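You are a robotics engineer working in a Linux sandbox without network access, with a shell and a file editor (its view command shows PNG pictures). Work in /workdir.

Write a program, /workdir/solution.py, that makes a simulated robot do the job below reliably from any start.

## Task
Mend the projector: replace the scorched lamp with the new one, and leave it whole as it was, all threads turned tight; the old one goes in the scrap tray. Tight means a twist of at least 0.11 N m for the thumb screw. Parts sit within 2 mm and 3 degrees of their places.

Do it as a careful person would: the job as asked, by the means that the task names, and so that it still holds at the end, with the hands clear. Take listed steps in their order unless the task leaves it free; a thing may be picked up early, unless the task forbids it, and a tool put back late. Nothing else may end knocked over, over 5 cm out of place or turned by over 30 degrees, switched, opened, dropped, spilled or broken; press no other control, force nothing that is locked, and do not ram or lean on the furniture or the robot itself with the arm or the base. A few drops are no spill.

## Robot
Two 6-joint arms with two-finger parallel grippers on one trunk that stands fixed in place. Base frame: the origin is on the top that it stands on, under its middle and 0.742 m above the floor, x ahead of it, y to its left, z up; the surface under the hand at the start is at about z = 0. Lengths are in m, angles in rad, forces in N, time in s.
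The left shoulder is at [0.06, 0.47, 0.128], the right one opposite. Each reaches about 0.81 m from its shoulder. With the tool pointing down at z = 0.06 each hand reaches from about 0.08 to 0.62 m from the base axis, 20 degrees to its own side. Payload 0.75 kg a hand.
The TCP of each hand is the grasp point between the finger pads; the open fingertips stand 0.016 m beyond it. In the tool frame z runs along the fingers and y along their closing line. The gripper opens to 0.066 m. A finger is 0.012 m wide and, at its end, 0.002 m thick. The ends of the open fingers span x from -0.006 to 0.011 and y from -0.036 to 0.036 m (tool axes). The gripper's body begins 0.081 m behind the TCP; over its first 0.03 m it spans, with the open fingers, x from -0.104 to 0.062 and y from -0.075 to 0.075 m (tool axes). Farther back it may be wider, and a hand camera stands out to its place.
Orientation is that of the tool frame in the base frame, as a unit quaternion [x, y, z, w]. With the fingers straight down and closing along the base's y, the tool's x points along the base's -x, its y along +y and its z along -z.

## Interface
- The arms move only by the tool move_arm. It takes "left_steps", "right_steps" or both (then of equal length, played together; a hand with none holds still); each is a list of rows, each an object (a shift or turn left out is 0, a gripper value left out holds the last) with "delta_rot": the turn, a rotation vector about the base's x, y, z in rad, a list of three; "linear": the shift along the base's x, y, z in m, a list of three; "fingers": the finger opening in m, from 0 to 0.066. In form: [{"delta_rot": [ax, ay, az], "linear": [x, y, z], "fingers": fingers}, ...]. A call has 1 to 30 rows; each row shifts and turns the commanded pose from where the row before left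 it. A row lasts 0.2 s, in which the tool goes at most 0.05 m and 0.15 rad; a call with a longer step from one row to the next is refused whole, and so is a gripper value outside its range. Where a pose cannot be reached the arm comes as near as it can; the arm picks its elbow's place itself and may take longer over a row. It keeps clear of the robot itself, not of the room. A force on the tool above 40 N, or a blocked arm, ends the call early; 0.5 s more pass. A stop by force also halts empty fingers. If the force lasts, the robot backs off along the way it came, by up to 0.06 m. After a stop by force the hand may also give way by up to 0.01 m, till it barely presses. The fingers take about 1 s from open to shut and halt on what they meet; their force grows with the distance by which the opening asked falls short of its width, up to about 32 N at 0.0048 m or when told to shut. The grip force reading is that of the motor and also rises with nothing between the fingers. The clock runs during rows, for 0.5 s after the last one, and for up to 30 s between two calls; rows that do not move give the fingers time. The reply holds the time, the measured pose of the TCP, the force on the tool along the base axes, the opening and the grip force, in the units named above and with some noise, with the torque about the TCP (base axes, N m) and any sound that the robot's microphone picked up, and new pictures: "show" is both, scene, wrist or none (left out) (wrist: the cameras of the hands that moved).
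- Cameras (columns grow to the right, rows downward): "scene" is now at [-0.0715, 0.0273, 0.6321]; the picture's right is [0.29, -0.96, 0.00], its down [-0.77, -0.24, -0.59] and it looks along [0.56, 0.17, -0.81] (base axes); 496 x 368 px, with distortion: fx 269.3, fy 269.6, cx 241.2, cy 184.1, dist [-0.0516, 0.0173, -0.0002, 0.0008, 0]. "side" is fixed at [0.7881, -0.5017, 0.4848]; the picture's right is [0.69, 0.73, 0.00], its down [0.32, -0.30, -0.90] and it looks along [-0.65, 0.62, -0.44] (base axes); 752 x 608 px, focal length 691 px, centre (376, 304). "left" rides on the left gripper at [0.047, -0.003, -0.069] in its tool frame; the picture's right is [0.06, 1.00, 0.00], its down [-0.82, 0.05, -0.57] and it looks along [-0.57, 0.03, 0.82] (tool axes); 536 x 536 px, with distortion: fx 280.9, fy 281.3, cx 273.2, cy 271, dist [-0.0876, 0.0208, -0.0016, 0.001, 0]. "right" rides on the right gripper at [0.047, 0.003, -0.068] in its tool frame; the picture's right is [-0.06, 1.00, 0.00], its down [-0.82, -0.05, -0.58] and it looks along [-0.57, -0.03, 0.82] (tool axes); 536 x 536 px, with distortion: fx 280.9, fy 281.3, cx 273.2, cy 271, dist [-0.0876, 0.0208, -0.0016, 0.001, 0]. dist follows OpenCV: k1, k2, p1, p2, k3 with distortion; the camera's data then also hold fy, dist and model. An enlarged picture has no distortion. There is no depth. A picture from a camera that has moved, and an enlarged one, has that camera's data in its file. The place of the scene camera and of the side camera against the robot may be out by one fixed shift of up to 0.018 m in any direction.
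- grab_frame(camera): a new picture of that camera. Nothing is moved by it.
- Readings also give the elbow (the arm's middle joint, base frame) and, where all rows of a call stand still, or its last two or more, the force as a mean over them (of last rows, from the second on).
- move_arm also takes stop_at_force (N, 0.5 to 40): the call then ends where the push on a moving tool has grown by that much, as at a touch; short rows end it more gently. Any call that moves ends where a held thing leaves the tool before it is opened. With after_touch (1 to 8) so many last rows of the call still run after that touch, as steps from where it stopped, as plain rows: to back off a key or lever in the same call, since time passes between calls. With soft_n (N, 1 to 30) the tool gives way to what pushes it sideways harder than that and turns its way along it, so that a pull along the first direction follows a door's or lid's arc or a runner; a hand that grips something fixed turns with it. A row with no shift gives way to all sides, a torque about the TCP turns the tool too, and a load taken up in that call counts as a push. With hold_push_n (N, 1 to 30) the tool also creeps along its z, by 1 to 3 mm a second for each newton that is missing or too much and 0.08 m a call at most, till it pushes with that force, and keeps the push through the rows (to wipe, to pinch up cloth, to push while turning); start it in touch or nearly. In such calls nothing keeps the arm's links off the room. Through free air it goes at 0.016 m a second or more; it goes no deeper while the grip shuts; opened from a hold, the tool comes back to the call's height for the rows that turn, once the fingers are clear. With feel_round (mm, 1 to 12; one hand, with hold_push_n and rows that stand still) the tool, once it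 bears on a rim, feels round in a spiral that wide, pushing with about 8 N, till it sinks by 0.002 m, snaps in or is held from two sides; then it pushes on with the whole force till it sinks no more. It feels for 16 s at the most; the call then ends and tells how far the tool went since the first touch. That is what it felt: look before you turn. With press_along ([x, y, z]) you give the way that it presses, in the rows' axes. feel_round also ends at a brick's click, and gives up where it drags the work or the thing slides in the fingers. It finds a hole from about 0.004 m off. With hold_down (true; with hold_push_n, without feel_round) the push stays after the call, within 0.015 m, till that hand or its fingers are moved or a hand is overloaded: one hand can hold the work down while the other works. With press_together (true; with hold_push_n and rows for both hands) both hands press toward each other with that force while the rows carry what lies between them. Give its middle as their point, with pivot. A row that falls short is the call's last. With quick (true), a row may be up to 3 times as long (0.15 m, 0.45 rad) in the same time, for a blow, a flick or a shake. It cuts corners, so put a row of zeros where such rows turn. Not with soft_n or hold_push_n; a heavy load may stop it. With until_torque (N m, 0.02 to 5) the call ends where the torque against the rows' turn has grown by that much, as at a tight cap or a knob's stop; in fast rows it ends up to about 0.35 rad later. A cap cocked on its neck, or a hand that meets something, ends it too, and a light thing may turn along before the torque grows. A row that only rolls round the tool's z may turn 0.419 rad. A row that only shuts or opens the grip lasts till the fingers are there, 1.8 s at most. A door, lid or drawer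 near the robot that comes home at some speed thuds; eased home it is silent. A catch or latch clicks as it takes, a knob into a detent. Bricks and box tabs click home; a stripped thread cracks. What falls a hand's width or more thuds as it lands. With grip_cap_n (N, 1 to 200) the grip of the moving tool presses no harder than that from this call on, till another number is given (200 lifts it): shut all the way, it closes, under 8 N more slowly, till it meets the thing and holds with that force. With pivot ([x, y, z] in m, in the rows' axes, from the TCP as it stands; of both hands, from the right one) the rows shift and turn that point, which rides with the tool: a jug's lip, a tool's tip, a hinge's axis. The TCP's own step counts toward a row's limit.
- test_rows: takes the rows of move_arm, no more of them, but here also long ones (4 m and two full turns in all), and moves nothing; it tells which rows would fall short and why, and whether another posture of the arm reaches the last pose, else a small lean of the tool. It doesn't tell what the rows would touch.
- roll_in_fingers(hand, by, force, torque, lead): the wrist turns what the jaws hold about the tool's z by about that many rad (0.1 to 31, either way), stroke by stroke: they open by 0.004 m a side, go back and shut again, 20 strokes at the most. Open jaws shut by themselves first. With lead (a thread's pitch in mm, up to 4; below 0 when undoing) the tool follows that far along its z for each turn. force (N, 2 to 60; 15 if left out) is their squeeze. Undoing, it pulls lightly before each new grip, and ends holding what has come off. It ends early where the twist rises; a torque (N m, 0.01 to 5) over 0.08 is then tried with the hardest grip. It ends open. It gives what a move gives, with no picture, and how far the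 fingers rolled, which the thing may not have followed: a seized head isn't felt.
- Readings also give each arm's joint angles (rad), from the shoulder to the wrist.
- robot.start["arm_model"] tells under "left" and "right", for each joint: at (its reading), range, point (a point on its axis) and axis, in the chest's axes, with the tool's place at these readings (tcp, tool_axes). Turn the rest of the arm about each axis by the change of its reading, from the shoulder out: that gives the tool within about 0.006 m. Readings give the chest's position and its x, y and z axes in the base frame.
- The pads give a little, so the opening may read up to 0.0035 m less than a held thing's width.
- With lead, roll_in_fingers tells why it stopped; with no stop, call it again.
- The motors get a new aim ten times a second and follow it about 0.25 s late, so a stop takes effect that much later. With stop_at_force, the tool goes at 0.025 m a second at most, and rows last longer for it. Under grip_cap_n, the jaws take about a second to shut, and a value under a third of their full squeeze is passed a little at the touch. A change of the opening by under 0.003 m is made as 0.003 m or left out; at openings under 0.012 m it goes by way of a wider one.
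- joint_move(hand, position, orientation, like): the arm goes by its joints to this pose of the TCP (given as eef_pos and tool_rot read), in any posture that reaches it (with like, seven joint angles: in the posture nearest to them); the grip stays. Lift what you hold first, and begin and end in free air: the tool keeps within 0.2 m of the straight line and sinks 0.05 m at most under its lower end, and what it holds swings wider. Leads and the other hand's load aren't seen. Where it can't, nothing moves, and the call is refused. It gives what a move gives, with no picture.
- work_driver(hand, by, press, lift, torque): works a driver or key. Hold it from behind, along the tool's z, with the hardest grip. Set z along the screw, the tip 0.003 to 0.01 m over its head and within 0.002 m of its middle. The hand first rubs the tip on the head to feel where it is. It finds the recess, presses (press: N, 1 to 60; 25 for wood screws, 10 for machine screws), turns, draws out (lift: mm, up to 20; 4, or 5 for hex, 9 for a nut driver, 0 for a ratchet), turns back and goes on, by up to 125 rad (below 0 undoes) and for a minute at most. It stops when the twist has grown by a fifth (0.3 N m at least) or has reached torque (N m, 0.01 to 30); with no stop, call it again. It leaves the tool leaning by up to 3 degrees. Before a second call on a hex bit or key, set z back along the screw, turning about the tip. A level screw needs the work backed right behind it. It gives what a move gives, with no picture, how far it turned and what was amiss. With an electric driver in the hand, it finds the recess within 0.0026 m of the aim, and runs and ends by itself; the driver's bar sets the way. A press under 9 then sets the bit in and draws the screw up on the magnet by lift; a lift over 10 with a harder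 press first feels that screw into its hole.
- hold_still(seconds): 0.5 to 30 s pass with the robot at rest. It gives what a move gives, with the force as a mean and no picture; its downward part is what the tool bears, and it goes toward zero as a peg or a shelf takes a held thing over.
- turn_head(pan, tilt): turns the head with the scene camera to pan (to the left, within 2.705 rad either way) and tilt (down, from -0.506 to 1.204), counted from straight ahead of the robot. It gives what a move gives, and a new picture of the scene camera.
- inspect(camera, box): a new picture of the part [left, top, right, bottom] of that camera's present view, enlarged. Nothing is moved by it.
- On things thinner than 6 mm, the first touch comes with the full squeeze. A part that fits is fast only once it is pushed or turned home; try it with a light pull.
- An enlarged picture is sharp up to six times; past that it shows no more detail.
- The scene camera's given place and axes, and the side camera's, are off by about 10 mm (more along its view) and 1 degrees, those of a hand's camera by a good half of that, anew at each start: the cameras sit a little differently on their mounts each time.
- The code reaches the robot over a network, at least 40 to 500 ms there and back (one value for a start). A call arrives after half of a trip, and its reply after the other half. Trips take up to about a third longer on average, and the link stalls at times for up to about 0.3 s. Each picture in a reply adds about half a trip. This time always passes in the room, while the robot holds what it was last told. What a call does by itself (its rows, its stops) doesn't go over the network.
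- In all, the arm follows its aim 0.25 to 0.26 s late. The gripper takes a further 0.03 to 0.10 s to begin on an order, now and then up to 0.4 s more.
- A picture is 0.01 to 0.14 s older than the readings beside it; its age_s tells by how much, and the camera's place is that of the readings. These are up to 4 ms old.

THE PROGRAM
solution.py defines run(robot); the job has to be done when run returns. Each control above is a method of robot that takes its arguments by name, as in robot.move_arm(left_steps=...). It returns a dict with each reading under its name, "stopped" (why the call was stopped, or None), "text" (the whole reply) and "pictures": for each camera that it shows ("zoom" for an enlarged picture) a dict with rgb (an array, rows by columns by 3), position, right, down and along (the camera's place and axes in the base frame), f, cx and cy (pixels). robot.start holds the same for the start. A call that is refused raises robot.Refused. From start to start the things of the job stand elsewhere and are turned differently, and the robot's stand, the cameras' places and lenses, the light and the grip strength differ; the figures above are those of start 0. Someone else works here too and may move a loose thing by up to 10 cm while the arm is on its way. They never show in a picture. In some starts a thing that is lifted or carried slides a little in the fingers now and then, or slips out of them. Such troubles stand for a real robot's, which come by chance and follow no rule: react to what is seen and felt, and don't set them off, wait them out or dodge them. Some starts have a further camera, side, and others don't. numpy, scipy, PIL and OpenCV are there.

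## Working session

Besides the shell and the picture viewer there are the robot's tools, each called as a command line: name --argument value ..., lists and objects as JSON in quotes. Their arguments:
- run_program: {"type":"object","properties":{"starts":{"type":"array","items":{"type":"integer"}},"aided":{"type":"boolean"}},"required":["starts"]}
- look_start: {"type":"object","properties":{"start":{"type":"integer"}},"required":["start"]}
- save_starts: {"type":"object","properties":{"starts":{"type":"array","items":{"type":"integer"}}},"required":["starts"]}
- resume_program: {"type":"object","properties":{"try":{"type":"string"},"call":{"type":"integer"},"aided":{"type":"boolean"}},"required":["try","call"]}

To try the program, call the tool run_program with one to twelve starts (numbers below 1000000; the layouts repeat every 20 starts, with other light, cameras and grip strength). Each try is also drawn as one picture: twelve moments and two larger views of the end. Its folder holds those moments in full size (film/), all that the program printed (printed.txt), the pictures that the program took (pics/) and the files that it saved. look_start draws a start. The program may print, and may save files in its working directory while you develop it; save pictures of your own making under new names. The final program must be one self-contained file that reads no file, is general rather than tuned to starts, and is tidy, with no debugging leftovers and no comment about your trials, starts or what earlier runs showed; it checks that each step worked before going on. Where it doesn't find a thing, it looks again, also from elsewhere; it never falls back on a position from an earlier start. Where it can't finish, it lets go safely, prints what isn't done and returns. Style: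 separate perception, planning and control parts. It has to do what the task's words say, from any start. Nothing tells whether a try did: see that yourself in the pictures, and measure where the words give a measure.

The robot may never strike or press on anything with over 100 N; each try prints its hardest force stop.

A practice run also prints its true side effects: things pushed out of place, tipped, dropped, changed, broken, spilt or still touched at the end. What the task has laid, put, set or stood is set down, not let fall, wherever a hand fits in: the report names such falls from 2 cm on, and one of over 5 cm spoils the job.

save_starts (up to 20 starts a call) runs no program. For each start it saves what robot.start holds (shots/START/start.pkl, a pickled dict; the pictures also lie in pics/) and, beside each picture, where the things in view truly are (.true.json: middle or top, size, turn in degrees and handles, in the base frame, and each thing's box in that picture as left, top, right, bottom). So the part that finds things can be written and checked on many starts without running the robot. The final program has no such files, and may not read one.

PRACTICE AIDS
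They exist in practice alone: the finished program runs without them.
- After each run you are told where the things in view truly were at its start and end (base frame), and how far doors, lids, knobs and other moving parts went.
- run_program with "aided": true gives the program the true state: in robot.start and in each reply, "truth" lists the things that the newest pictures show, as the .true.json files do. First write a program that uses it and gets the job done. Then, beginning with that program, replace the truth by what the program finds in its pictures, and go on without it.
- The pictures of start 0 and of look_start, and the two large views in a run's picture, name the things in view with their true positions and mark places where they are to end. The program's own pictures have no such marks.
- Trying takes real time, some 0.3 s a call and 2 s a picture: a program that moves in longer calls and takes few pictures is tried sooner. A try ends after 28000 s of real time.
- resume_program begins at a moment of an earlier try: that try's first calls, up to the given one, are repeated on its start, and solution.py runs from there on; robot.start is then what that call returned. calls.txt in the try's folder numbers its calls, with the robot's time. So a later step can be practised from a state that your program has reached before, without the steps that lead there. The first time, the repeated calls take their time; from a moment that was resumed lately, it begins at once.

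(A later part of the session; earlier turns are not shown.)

View /workdir/v/m.png

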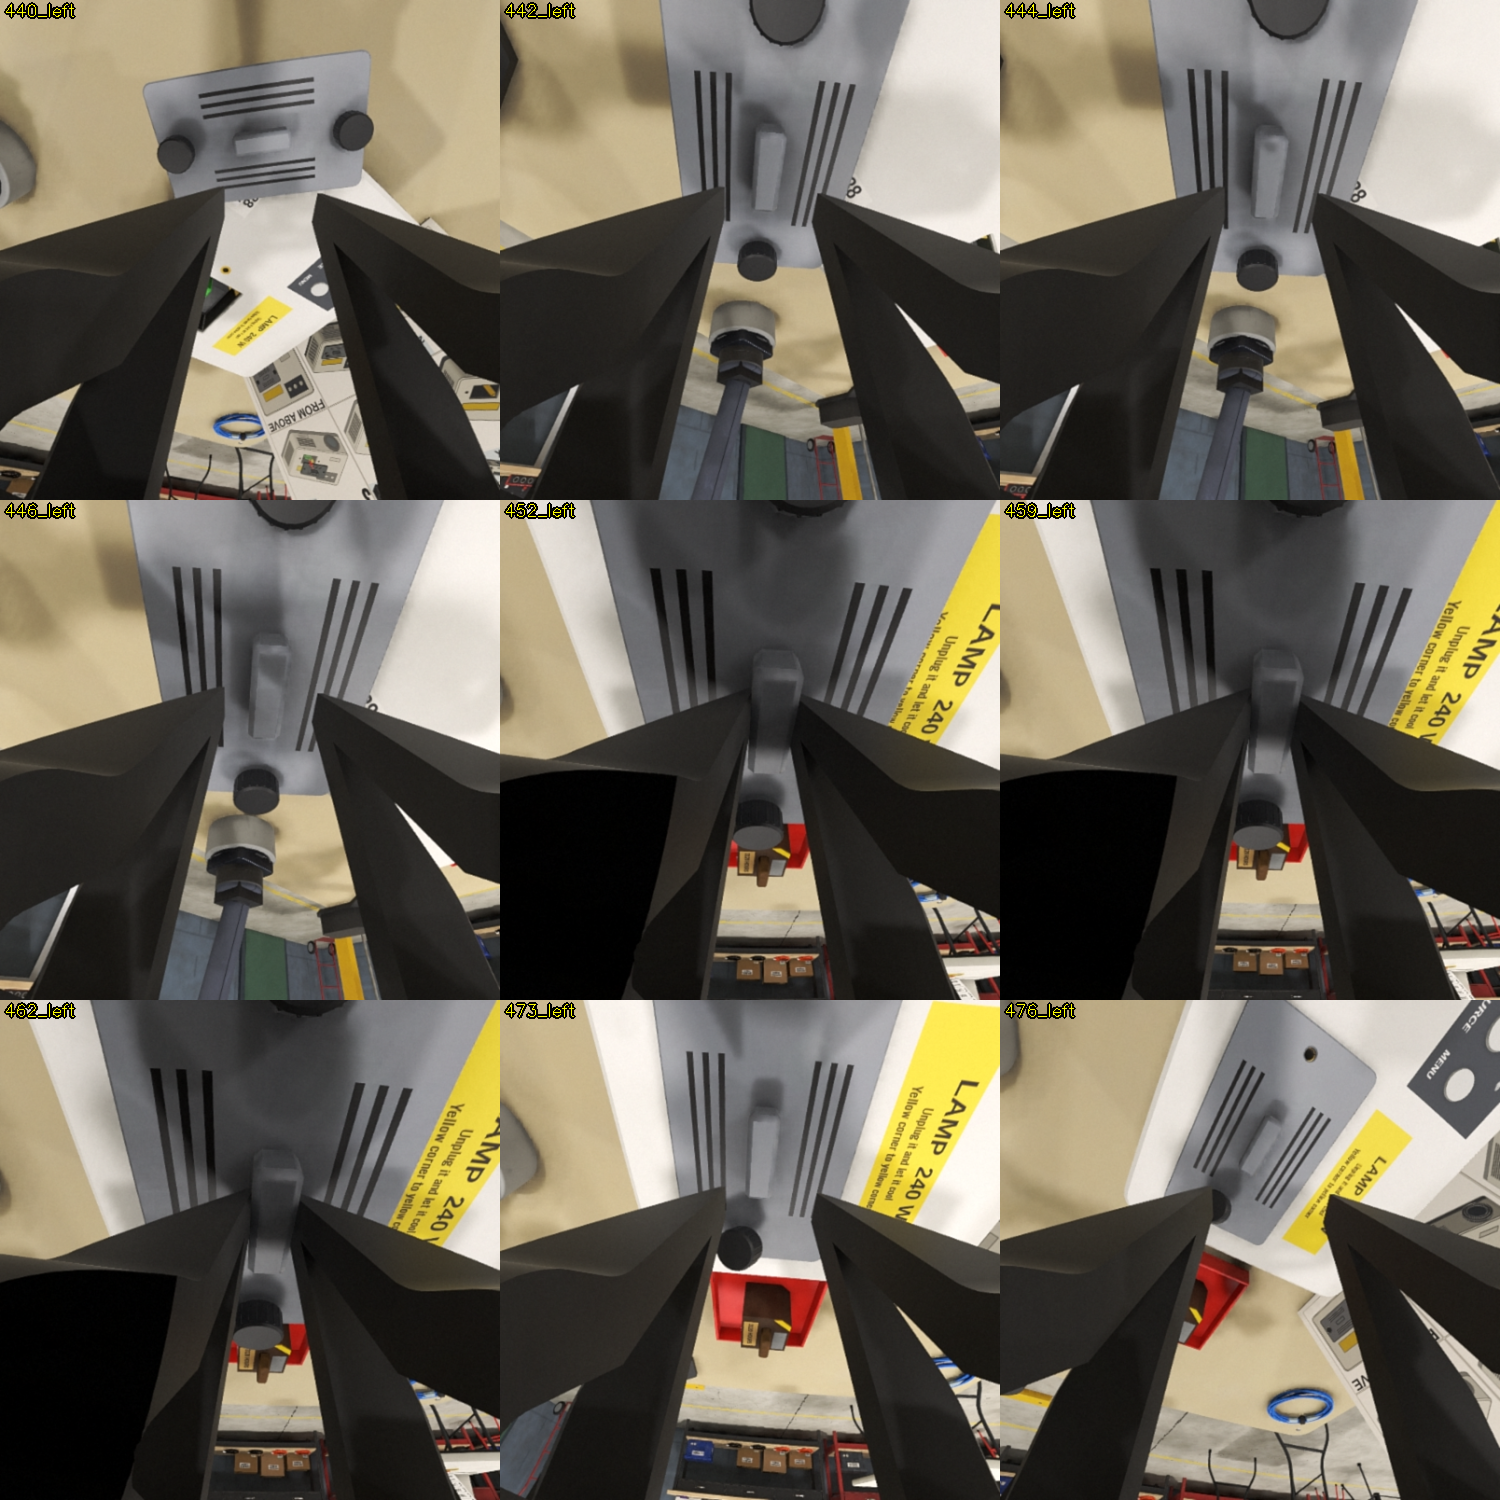

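```bash
cd /workdir && wc -l src/*.py && cat src/a_head.py src/b_fit.py src/c_shapes.py
```

```text
   74 src/a_head.py
  317 src/b_fit.py
  100 src/c_shapes.py
  163 src/d_find.py
  312 src/e_plan.py
  246 src/f_arm.py
  415 src/g_job.py
 1627 total
"""Replace a projector's scorched lamp with two soft arms, guided by the hand cameras."""
import cv2
import numpy as np
from scipy import ndimage
from scipy.optimize import least_squares
from scipy.spatial import ConvexHull
from scipy.spatial.transform import Rotation

MM = 0.001
X, Y, Z = np.eye(3)


# ----------------------------------------------------------------------------------------------
# Geometry: a pose is a 4 x 4 matrix
# ----------------------------------------------------------------------------------------------

def unit(v):
    return np.asarray(v, float) / np.linalg.norm(v)


def pose(rot=None, at=(0, 0, 0)):
    out = np.eye(4)
    if rot is not None:
        out[:3, :3] = rot
    out[:3, 3] = at
    return out


def shift(x=0.0, y=0.0, z=0.0):
    return pose(at=(x, y, z))


def turn(rotvec):
    return pose(cv2.Rodrigues(np.asarray(rotvec, float))[0])


def inv(p):
    return pose(p[:3, :3].T, -p[:3, :3].T @ p[:3, 3])


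def apply(p, points):
    return np.asarray(points, float) @ p[:3, :3].T + p[:3, 3]


def rotvec(rot):
    return Rotation.from_matrix(rot[:3, :3]).as_rotvec()


def gap(a, b):
    """Shift and turn, along the outer axes, that take pose a to pose b."""
    return np.r_[b[:3, 3] - a[:3, 3], rotvec(b[:3, :3] @ a[:3, :3].T)]


def moved(p, step):
    """Pose p shifted, and turned about its own origin, by a step along the outer axes."""
    return pose(turn(step[3:])[:3, :3] @ p[:3, :3], p[:3, 3] + step[:3])


def wrap(angle):
    return (angle + np.pi) % (2 * np.pi) - np.pi


def heading(v):
    return np.arctan2(v[1], v[0])


def angle_between(a, b):
    return np.arccos(np.clip(unit(a) @ unit(b), -1, 1))


def upended(up):
    """The least turn that makes the direction up point upward."""
    axis = np.cross(up, Z)
    return turn(axis / max(np.linalg.norm(axis), 1e-9) * angle_between(up, Z))


# ----------------------------------------------------------------------------------------------
# Perception: fitting the edges of a known shape to pictures
# ----------------------------------------------------------------------------------------------

LIGHT, STARK, BLUE, GREEN, YELLOW, RED = range(6)  # STARK: brightness, damped so that only strong edges count


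class Picture:
    """One camera picture with its lens, its reported pose and colour channels to find edges in."""

    def __init__(self, data):
        self.rgb = np.asarray(data["rgb"], np.float32)
        self.height, self.width = self.rgb.shape[:2]
        self.focal = np.array([data["f"], data.get("fy", data["f"])], float)
        self.centre = np.array([data["cx"], data["cy"]], float) - 0.5
        self.dist = np.array(data.get("dist", np.zeros(5)), float)
        axes = np.column_stack([data["right"], data["down"], data["along"]])
        self.reported = pose(Rotation.from_matrix(axes).as_matrix(), data["position"])
        r, g, b = np.moveaxis(self.rgb, 2, 0)
        self.channels = [(r + g + b) / 3, (r + g + b) / 18, b.copy(), 2 * (g - (r + b) / 2) - np.abs(r - b) / 2,
                         np.minimum(r, g) - b, r - np.maximum(g, b)]
        self._cache = {}

    def project(self, points):
        """Pixels of points given in the camera's frame."""
        depth = np.maximum(points[..., 2], 1e-4)
        x, y = np.clip(points[..., 0] / depth, -3, 3), np.clip(points[..., 1] / depth, -3, 3)
        k1, k2, p1, p2, k3 = self.dist
        r2 = x * x + y * y
        gain = 1 + r2 * (k1 + r2 * (k2 + r2 * k3))
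        return self.centre + self.focal * np.stack(
            [x * gain + 2 * p1 * x * y + p2 * (r2 + 2 * x * x),
             y * gain + 2 * p2 * x * y + p1 * (r2 + 2 * y * y)], -1)

    def rays(self, pixels):
        """Directions of pixels in the camera's frame."""
        pixels = np.atleast_2d(np.asarray(pixels, float))
        rays = np.c_[(pixels - self.centre) / self.focal, np.ones(len(pixels))]
        for _ in range(8):
            rays[:, :2] += (pixels - self.project(rays)) / self.focal
        return rays

    def inside(self, pixels, margin=2):
        return np.all((pixels > margin) & (pixels < [self.width - 1 - margin, self.height - 1 - margin]), -1)

    def smooth(self, channel, blur):
        if (channel, blur) not in self._cache:
            self._cache[channel, blur] = cv2.GaussianBlur(self.channels[channel], (0, 0), blur)
        return self._cache[channel, blur]

    def sample(self, channel, pixels, blur=0.6):
        pixels = np.asarray(pixels, np.float32).reshape(-1, *np.shape(pixels)[-2:])
        return cv2.remap(self.smooth(channel, blur), pixels[..., 0].copy(), pixels[..., 1].copy(),
                         cv2.INTER_LINEAR, borderMode=cv2.BORDER_REPLICATE)

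    def slopes(self, blur):
        """For each channel the direction in which it rises; the length saturates at 1 on clear edges."""
        if ("slopes", blur) not in self._cache:
            floor = (self.smooth(LIGHT, 2 * blur) + 25) * 0.05 / blur
            out = []
            for channel in range(len(self.channels)):
                dy, dx = np.gradient(self.smooth(channel, blur))
                out.append(np.dstack([dx, dy]) / np.sqrt(dx * dx + dy * dy + floor * floor)[..., None])
            self._cache["slopes", blur] = np.pad(np.array(out), [(0, 0), (1, 1), (1, 1), (0, 0)])
        return self._cache["slopes", blur]


class Shape:
    """Edge points of a rigid thing, and convex blocks that hide what lies behind them.

    Each edge point holds its place, its tangent, the side on which its colour channel is higher and
    the normals of the two faces that meet there; it shows when just one of these faces the camera.
    Shapes are drawn in millimetres and kept in metres.
    """

    def __init__(self, *parts):
        self.edges = np.concatenate([np.zeros((0, 5, 3))] + [p.edges for p in parts])
        self.channel = np.concatenate([np.zeros(0, int)] + [p.channel for p in parts])
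        self.blocks = [block for p in parts for block in p.blocks]

    def placed(self, where):
        out = Shape(self)
        out.edges = self.edges @ where[:3, :3].T
        out.edges[:, 0] += where[:3, 3]
        out.blocks = [block @ inv(where) for block in self.blocks]
        return out

    def bare(self):
        """The blocks alone, for a thing that only stands in the way."""
        out = Shape()
        out.blocks = list(self.blocks)
        return out

    def showing(self, eye):
        """Which edge points are seen from the point eye."""
        view = eye - self.edges[:, 0]
        view /= np.linalg.norm(view, axis=1, keepdims=True)
        facing = np.einsum("nkj,nj->nk", self.edges[:, 3:], view)
        seen = (facing[:, 0] > 1e-6) != (facing[:, 1] > 1e-6)
        seen[seen] = ~self.hides(self.edges[seen, 0], eye)
        return seen

    def hides(self, points, eye):
        """Which points lie behind a block, seen from the point eye."""
        hidden = np.zeros(len(points), bool)
        for block in self.blocks:
            at_point = points @ block[:, :3].T + block[:, 3] + 0.05 * MM
            at_eye = block[:, :3] @ eye + block[:, 3] + 0.05 * MM
            with np.errstate(divide="ignore", invalid="ignore"):
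                crossing = at_point / (at_point - at_eye)
            enters = np.where(at_point > 0, np.where(at_eye > 0, np.inf, crossing), 0).max(1)
            leaves = np.where((at_point <= 0) & (at_eye > 0), crossing, 1).min(1)
            hidden |= enters < leaves
        return hidden


def line(a, b, side, channel, faces=(Z, (0, 0, 0)), step=2.0, trim=0.0):
    """An edge from a to b whose channel is higher toward side."""
    a, b = np.asarray(a, float), np.asarray(b, float)
    length = np.linalg.norm(b - a)
    count = max(1, int((length - 2 * trim) / step + 0.37))
    out = Shape()
    out.edges = np.tile([a, unit(b - a), unit(side), faces[0], faces[1]], (count, 1, 1))
    out.edges[:, 0] = MM * (a + np.outer(trim + (np.arange(count) + 0.5) / count * (length - 2 * trim), unit(b - a)))
    out.channel = np.full(count, channel)
    return out


def patch(corners, channel, higher_inside, step=2.0, trim=0.0):
    """The border of a flat printed patch; the corners run anticlockwise, seen from outside."""
    corners = np.asarray(corners, float)
    normal = unit(np.cross(corners[1] - corners[0], corners[2] - corners[1]))
    sign = 1 if higher_inside else -1
    return Shape(*[line(a, b, sign * np.cross(normal, b - a), channel, (normal, np.zeros(3)), step, trim)
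                   for a, b in zip(corners, np.roll(corners, -1, 0))])


def block(corners):
    out = Shape()
    out.blocks = [np.unique(ConvexHull(MM * np.asarray(corners, float)).equations.round(7), axis=0)]
    return out


def solid(rings, channel, higher_inside, step=2.0, skip_foot=False):
    """The outline of a convex body stacked from level, anticlockwise rings of corners."""
    rings = np.asarray(rings, float)
    ahead = np.roll(rings, -1, 1)
    walls = np.cross(ahead[:-1] - rings[:-1], rings[1:] - rings[:-1])
    walls /= np.linalg.norm(walls, axis=2, keepdims=True)
    count = rings.shape[1]
    layers = np.concatenate([np.tile(-Z, (1, count, 1)), walls, np.tile(Z, (1, count, 1))])
    sign = -1 if higher_inside else 1
    parts = [block(rings.reshape(-1, 3))]
    for k in range(len(rings)):
        for i in range(count):
            if k or not skip_foot:
                faces = layers[k, i], layers[k + 1, i]
                parts.append(line(rings[k, i], ahead[k, i], sign * sum(faces), channel, faces, step))
            if k + 1 < len(rings):
                faces = walls[k, i - 1], walls[k, i]
                parts.append(line(rings[k, i], rings[k + 1, i], sign * sum(faces), channel, faces, step))
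    return Shape(*parts)


def rectangle(x0, x1, y0, y1, z, radius=0.0, cuts=4):
    """Anticlockwise corners of a level rectangle, rounded if a radius is given."""
    corners = []
    for k, (x, y) in enumerate([(x1 - radius, y1 - radius), (x0 + radius, y1 - radius),
                                (x0 + radius, y0 + radius), (x1 - radius, y0 + radius)]):
        for a in (k + np.linspace(0, 1, cuts + 1 if radius else 1)) * np.pi / 2:
            corners.append((x + radius * np.cos(a), y + radius * np.sin(a), z))
    return np.array(corners)


def circle(x, y, z, radius, cuts=24):
    a = (np.arange(cuts) + 0.5) * 2 * np.pi / cuts
    return np.c_[x + radius * np.cos(a), y + radius * np.sin(a), np.full(cuts, z)]


class View:
    """A picture, the pose of its camera in some frame, and what stands in the way in that frame."""

    def __init__(self, picture, camera, obstacles=None):
        self.picture, self.camera = picture, camera
        self.obstacles = obstacles or Shape()

    def pixels(self, points):
        return self.picture.project(apply(inv(self.camera), points))

    def on_level(self, pixels, height):
        """Where the rays of pixels meet a level plane."""
        rays = self.picture.rays(pixels) @ self.camera[:3, :3].T
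        return self.camera[:3, 3] + rays * ((height - self.camera[2, 3]) / rays[:, 2:])

    def outline(self, shape, where):
        """Indices, pixels and picture normals (toward the higher side) of the edge points in sight."""
        eye = self.camera[:3, 3]
        index = np.flatnonzero(shape.showing(apply(inv(where), eye)))
        to_camera = inv(self.camera) @ where
        points = apply(to_camera, shape.edges[index, 0])
        tangent, side = np.moveaxis(shape.edges[index, 1:3] @ to_camera[:3, :3].T, 1, 0)
        pixels = self.picture.project(points)
        along = self.picture.project(points + 1e-4 * tangent) - pixels
        normals = along[:, ::-1] * [1, -1] / (np.linalg.norm(along, axis=1, keepdims=True) + 1e-12)
        normals *= np.sign(np.sum(normals * (self.picture.project(points + 1e-4 * side) - pixels), 1))[:, None]
        keep = (points[:, 2] > 0.01) & self.picture.inside(pixels)
        keep[keep] = ~self.obstacles.hides(apply(where, shape.edges[index[keep], 0]), eye)
        return index[keep], pixels[keep], normals[keep]

    def offsets(self, channels, pixels, normals, reach):
        """How far along each normal the clearest rising edge lies, and a weight for its clearness."""
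        steps = np.arange(-reach - 1, reach + 1.01, 0.5)
        along = normals[:, None, ::-1] * [1, -1]
        profile = np.zeros((len(pixels), len(steps)))
        for channel in np.unique(channels):
            pick = channels == channel
            across = pixels[pick, None] + normals[pick, None] * steps[:, None]
            profile[pick] = sum(self.picture.sample(channel, across + k * along[pick]) for k in (-1, 0, 1)) / 3
        rise = profile[:, 2:] - profile[:, :-2]
        steps = steps[1:-1]
        peaks = np.where((rise[:, 1:-1] >= rise[:, :-2]) & (rise[:, 1:-1] > rise[:, 2:]), rise[:, 1:-1], 0)
        best = 1 + np.argmax(peaks * (1 - 0.6 * (steps[1:-1] / reach) ** 2), 1)
        rows = np.arange(len(pixels))
        before, top, after = rise[rows, best - 1], rise[rows, best], rise[rows, best + 1]
        fine = np.clip(0.5 * (after - before) / np.maximum(2 * top - before - after, 1e-6), -0.5, 0.5)
        contrast = peaks[rows, best - 1] / (self.picture.sample(LIGHT, pixels, 2.0)[0] + 25)
        return steps[best] + 0.5 * fine, np.clip((contrast - 0.025) / 0.04, 0, 1)

    def best_shift(self, shape, where, reach, blur=1.5):
        """Score and size of the picture shift within reach that best lays the outline on edges."""
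        index, pixels, normals = self.outline(shape, where)
        if len(index) < 10:
            return -1.0, np.zeros(2)
        thin = slice(None, None, max(1, len(index) // 200))
        channels, pixels, normals = shape.channel[index[thin]], pixels[thin], normals[thin]
        steps = np.arange(-int(reach / blur), int(reach / blur) + 1) * blur
        u = np.clip(np.rint(pixels[:, :1] + steps).astype(int) + 1, 0, self.picture.width + 1)
        v = np.clip(np.rint(pixels[:, 1:] + steps).astype(int) + 1, 0, self.picture.height + 1)
        slopes = self.picture.slopes(blur)[channels[:, None, None], v[:, :, None], u[:, None, :]]
        scores = np.mean(np.maximum(np.einsum("nvuk,nk->nvu", slopes, normals.astype(np.float32)), 0) ** 3, 0)
        row, column = np.unravel_index(np.argmax(scores), scores.shape)
        return scores[row, column], np.array([steps[column], steps[row]])


class Fit:
    """A fitted pose, the share and count of edge points that agree with it, and its spread."""

    def __init__(self, where, share, count, spread):
        self.pose, self.share, self.count, self.spread = where, share, count, spread

    def good(self, share=0.6, count=35):
        return self.share >= share and self.count >= count


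def nudged(where, step):
    """A pose shifted and turned along its own axes."""
    return where @ pose(turn(step[3:])[:3, :3], step[:3])


def refine(views, shape, start, slack, reaches=(8, 5, 3, 2, 2), prior=None):
    """Pose of a shape near start that lays its edges on the pictures' edges.

    slack holds how far the pose may be expected to shift and turn from prior along its own axes.
    """
    where, prior = start, start if prior is None else prior
    stiffness = np.diag(1 / np.asarray(slack, float) ** 2)
    for reach in reaches:
        rows, misses, weights = [], [], []
        for view in views:
            index, pixels, normals = view.outline(shape, where)
            if len(index) == 0:
                continue
            miss, weight = view.offsets(shape.channel[index], pixels, normals, reach)
            points = shape.edges[index, 0]
            pull = np.stack([np.sum((view.pixels(apply(where, points + 1e-5 * axis)) - pixels) * normals, 1) / 1e-5
                             for axis in np.eye(3)], 1)
            rows.append(np.c_[pull, np.cross(points, pull)])
            misses.append(miss)
            weights.append(weight)
        if not rows:
            return Fit(start, 0.0, 0, np.asarray(slack, float))
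        rows, misses, weights = np.concatenate(rows), np.concatenate(misses), np.concatenate(weights)
        drift = inv(prior) @ where
        drift = np.r_[drift[:3, 3], rotvec(drift)]
        step = np.zeros(6)
        for width in np.geomspace(1.5 * reach, max(0.5 * reach, 1.0), 6):
            trust = weights * np.maximum(1 - ((misses - rows @ step) / width) ** 2, 0) ** 2
            normal = rows.T @ (rows * trust[:, None]) + stiffness
            step = np.linalg.solve(normal, rows.T @ (trust * misses) - stiffness @ drift)
        where = nudged(where, step)
    agree = weights * (np.abs(misses - rows @ step) < 0.8)
    return Fit(where, agree.mean(), agree.sum(), np.sqrt(np.diag(np.linalg.inv(normal))))


def swung(view, where, shift_px):
    """A pose swung about the camera so that its picture moves by about shift_px."""
    tilt = shift_px / view.picture.focal
    return view.camera @ turn([-tilt[1], tilt[0], 0]) @ inv(view.camera) @ where


def slid(view, where, shift_px):
    """A pose slid level so that its picture moves by shift_px."""
    start = view.pixels(where[:3, 3])
    return pose(where[:3, :3], view.on_level(start + shift_px, where[2, 3])[0])


def search(views, shape, guesses, slack, reach, move=swung, keep=3, blur=1.5, prior=None):
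    """The best fit from several guessed poses, each first shifted by up to reach pixels."""
    scored = []
    for guess in guesses:
        score, shift_px = views[0].best_shift(shape, guess, reach, blur)
        scored.append((score, move(views[0], guess, shift_px)))
    scored.sort(key=lambda item: -item[0])
    fits = [refine(views, shape, start, slack, prior=prior) for _, start in scored[:keep]]
    return max(fits, key=lambda fit: fit.share * np.sqrt(fit.count))


# ----------------------------------------------------------------------------------------------
# Perception: the shapes of the fingers and of the job's things
# ----------------------------------------------------------------------------------------------

TOP = 0.107            # height of the projector's top; its frame lies there, in the middle of the lamp bay
TRAY_FLOOR = 0.004
LAMP_HOME = -0.025     # a seated lamp's top against the projector's top
LIP = 0.003            # the cover's lip stands this far below its plate
SCREW_Y = 0.056        # the screws sit this far to either side of the bay's middle
SCREW_HOME = 0.021     # height of a screw's top over the cover's underside when it sits right down
SCREW_NECK = 0.023     # a screw's frame lies on its axis, this far below its top
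CASE = (-70, 140, -93, 197)                            # the projector's outline, mm
LAMP_BOX = np.array([[-29.6, -38.8, -56], [29.6, 38.8, 0]]) * MM


def box(x0, x1, y0, y1, z0, z1):
    return block(np.r_[rectangle(x0, x1, y0, y1, z0), rectangle(x0, x1, y0, y1, z1)])


def finger_edges(opening):
    """The straight edges of both fingers that the hand's camera sees, in the tool frame."""
    parts, faces = [], (unit([1, 0, -1]), np.zeros(3))
    for s in (-1, 1):
        near, far, root, ridge, shoulder = [
            (x, s * (opening / 2 / MM + y), z) for x, y, z in
            [(6.75, 0.1, 16), (-1.75, 0, 15.8), (-25.3, 6.54, -48), (8.44, 2.7, 14), (15.2, 17.56, -20)]]
        parts += [line(near, far, Z, STARK, faces, 0.5, 1.0), line(far, root, -X - s * Y, STARK, faces, 1.5, 1.5),
                  line(ridge, shoulder, X + s * Y + Z, STARK, faces, 1.0)]
    return Shape(*parts)


def gripper_blocks(opening):
    """What the gripper hides from its own camera, in the tool frame."""
    blade = [(-3, -1, 17), (9.5, -1, 17), (9.5, 3.5, 17), (-3, 3.5, 17),
             (-32, 6, -60), (24, 5, -60), (24, 37, -60), (-32, 37, -60)]
    knuckle = [(x, y, z) for x, z in [(20, -38), (27, -50), (27, -75), (-30, -75)] for y in (4, 42)]
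    return Shape(box(-104, 25, -80, 80, -100, -75),
                 *[block([(x, s * (opening / 2 / MM + y), z) for x, y, z in corners])
                   for s in (-1, 1) for corners in (blade, knuckle)])


def projector_shape():
    """The projector's top: its warning label, its key panel and its rounded rim."""
    return Shape(
        patch(rectangle(53.1, 86.9, -54.9, 54.9, 0), BLUE, False, trim=1),
        patch(rectangle(60.1, 119.8, 74.1, 173.6, 0), BLUE, False, trim=1),
        *[patch(circle(88.1, 122.6 + k * 30.7, 1.3, 8.8, 12), BLUE, True, 4) for k in (-1, 0, 1)],
        solid([rectangle(*CASE, -3.5, 15), rectangle(-66.5, 136.5, -89.5, 193.5, 0, 11.5)], BLUE, True, 5))


def bay_shape():
    """What the cover hides: the bay's rim and the two brass inserts."""
    rim = rectangle(-30.75, 30.75, -40, 40, 0)
    return Shape(*[line(a, b, Z - unit(np.cross(Z, b - a)), BLUE, (Z, unit(np.cross(Z, b - a))), 2, 4)
                   for a, b in zip(rim, np.roll(rim, -1, 0))],
                 *[patch(circle(0, s * SCREW_Y / MM, 0.1, 5, 12), BLUE, False) for s in (-1, 1)])


def case_blocks():
    """The projector's body round its bay."""
    x0, x1, y0, y1 = CASE
    return Shape(*[box(*part, -TOP / MM, 0) for part in
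                   [(x0, -31, y0, y1), (31, x1, y0, y1), (x0, x1, 40, y1), (x0, x1, y0, -40)]])


def cover_shape():
    """The lamp cover; its frame lies in the middle of the plate's underside."""
    return Shape(
        solid([rectangle(-42, 42, -69.05, 69.05, z, 6.1) for z in (0.1, 2.74)], LIGHT, False),
        *[patch(rectangle(x - 1.2, x + 1.2, -35, 35, 3.8), LIGHT, False, 4) for x in (-30, -24, -18, 18, 24, 30)],
        box(-6.5, 6.5, -18.5, 18.5, 4, 20.5))


def lamp_marks(tab_channel):
    """A lamp's tab and the marks beside it; its frame lies at the foot of the tab, x away from the lens."""
    tab = [rectangle(-5.9, 5.9, -20.7, 20.7, z, 1.8, 1) for z in (0, 19.3)] + [rectangle(-4, 4, -19, 19, 21.1, 0.7, 1)]
    return Shape(solid(tab, tab_channel, True, 2, skip_foot=True),
                 patch(rectangle(-27.2, -10.2, -28.75, 28.75, 0.1), LIGHT, True, 2, 0.5),
                 patch(rectangle(11, 27, -33.7, 10, 0.1), BLUE, True, 2, 0.5),
                 patch([(29.7, 16, 0.3), (29.7, 25.3, 0.3), (17.1, 37.9, 0.3), (7.8, 37.9, 0.3)], YELLOW, True, 2, 0.3))


def lamp_shape(tab_channel):
    def ring(z, inset):
        x, y, cut = 29.6 - inset, 38.8 - inset, 13.6 - 0.586 * inset
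        return [(x, y - cut, z), (x - cut, y, z), (-x, y, z), (-x, -y, z), (x, -y, z)]

    label = [(29.7, -21.9, -34.5), (29.7, 21.9, -34.5), (29.7, 21.9, -16.5), (29.7, -21.9, -16.5)]
    return Shape(solid([ring(-55.6, 2.6), ring(-52.8, 0), ring(0, 0)], LIGHT, False), lamp_marks(tab_channel),
                 patch(label, STARK, True, 2, 0.5))


PROJECTOR, BAY, CASE_BLOCKS, COVER = projector_shape(), bay_shape(), case_blocks(), cover_shape()
SCREW = solid([circle(0, 0, SCREW_NECK / MM - z, 11.15) for z in (13.1, 2.4)], LIGHT, False)
NEW_LAMP, OLD_LAMP = lamp_shape(GREEN), lamp_shape(RED)
TRAY = solid([rectangle(-70, 70, -85, 85, z) for z in (0, 28)], RED, True, 4)
TRAY_WALLS = Shape(*[box(*part, 0, 28) for part in
                     [(-70, -67, -85, 85), (67, 70, -85, 85), (-70, 70, -85, -82), (-70, 70, 82, 85)]])
```

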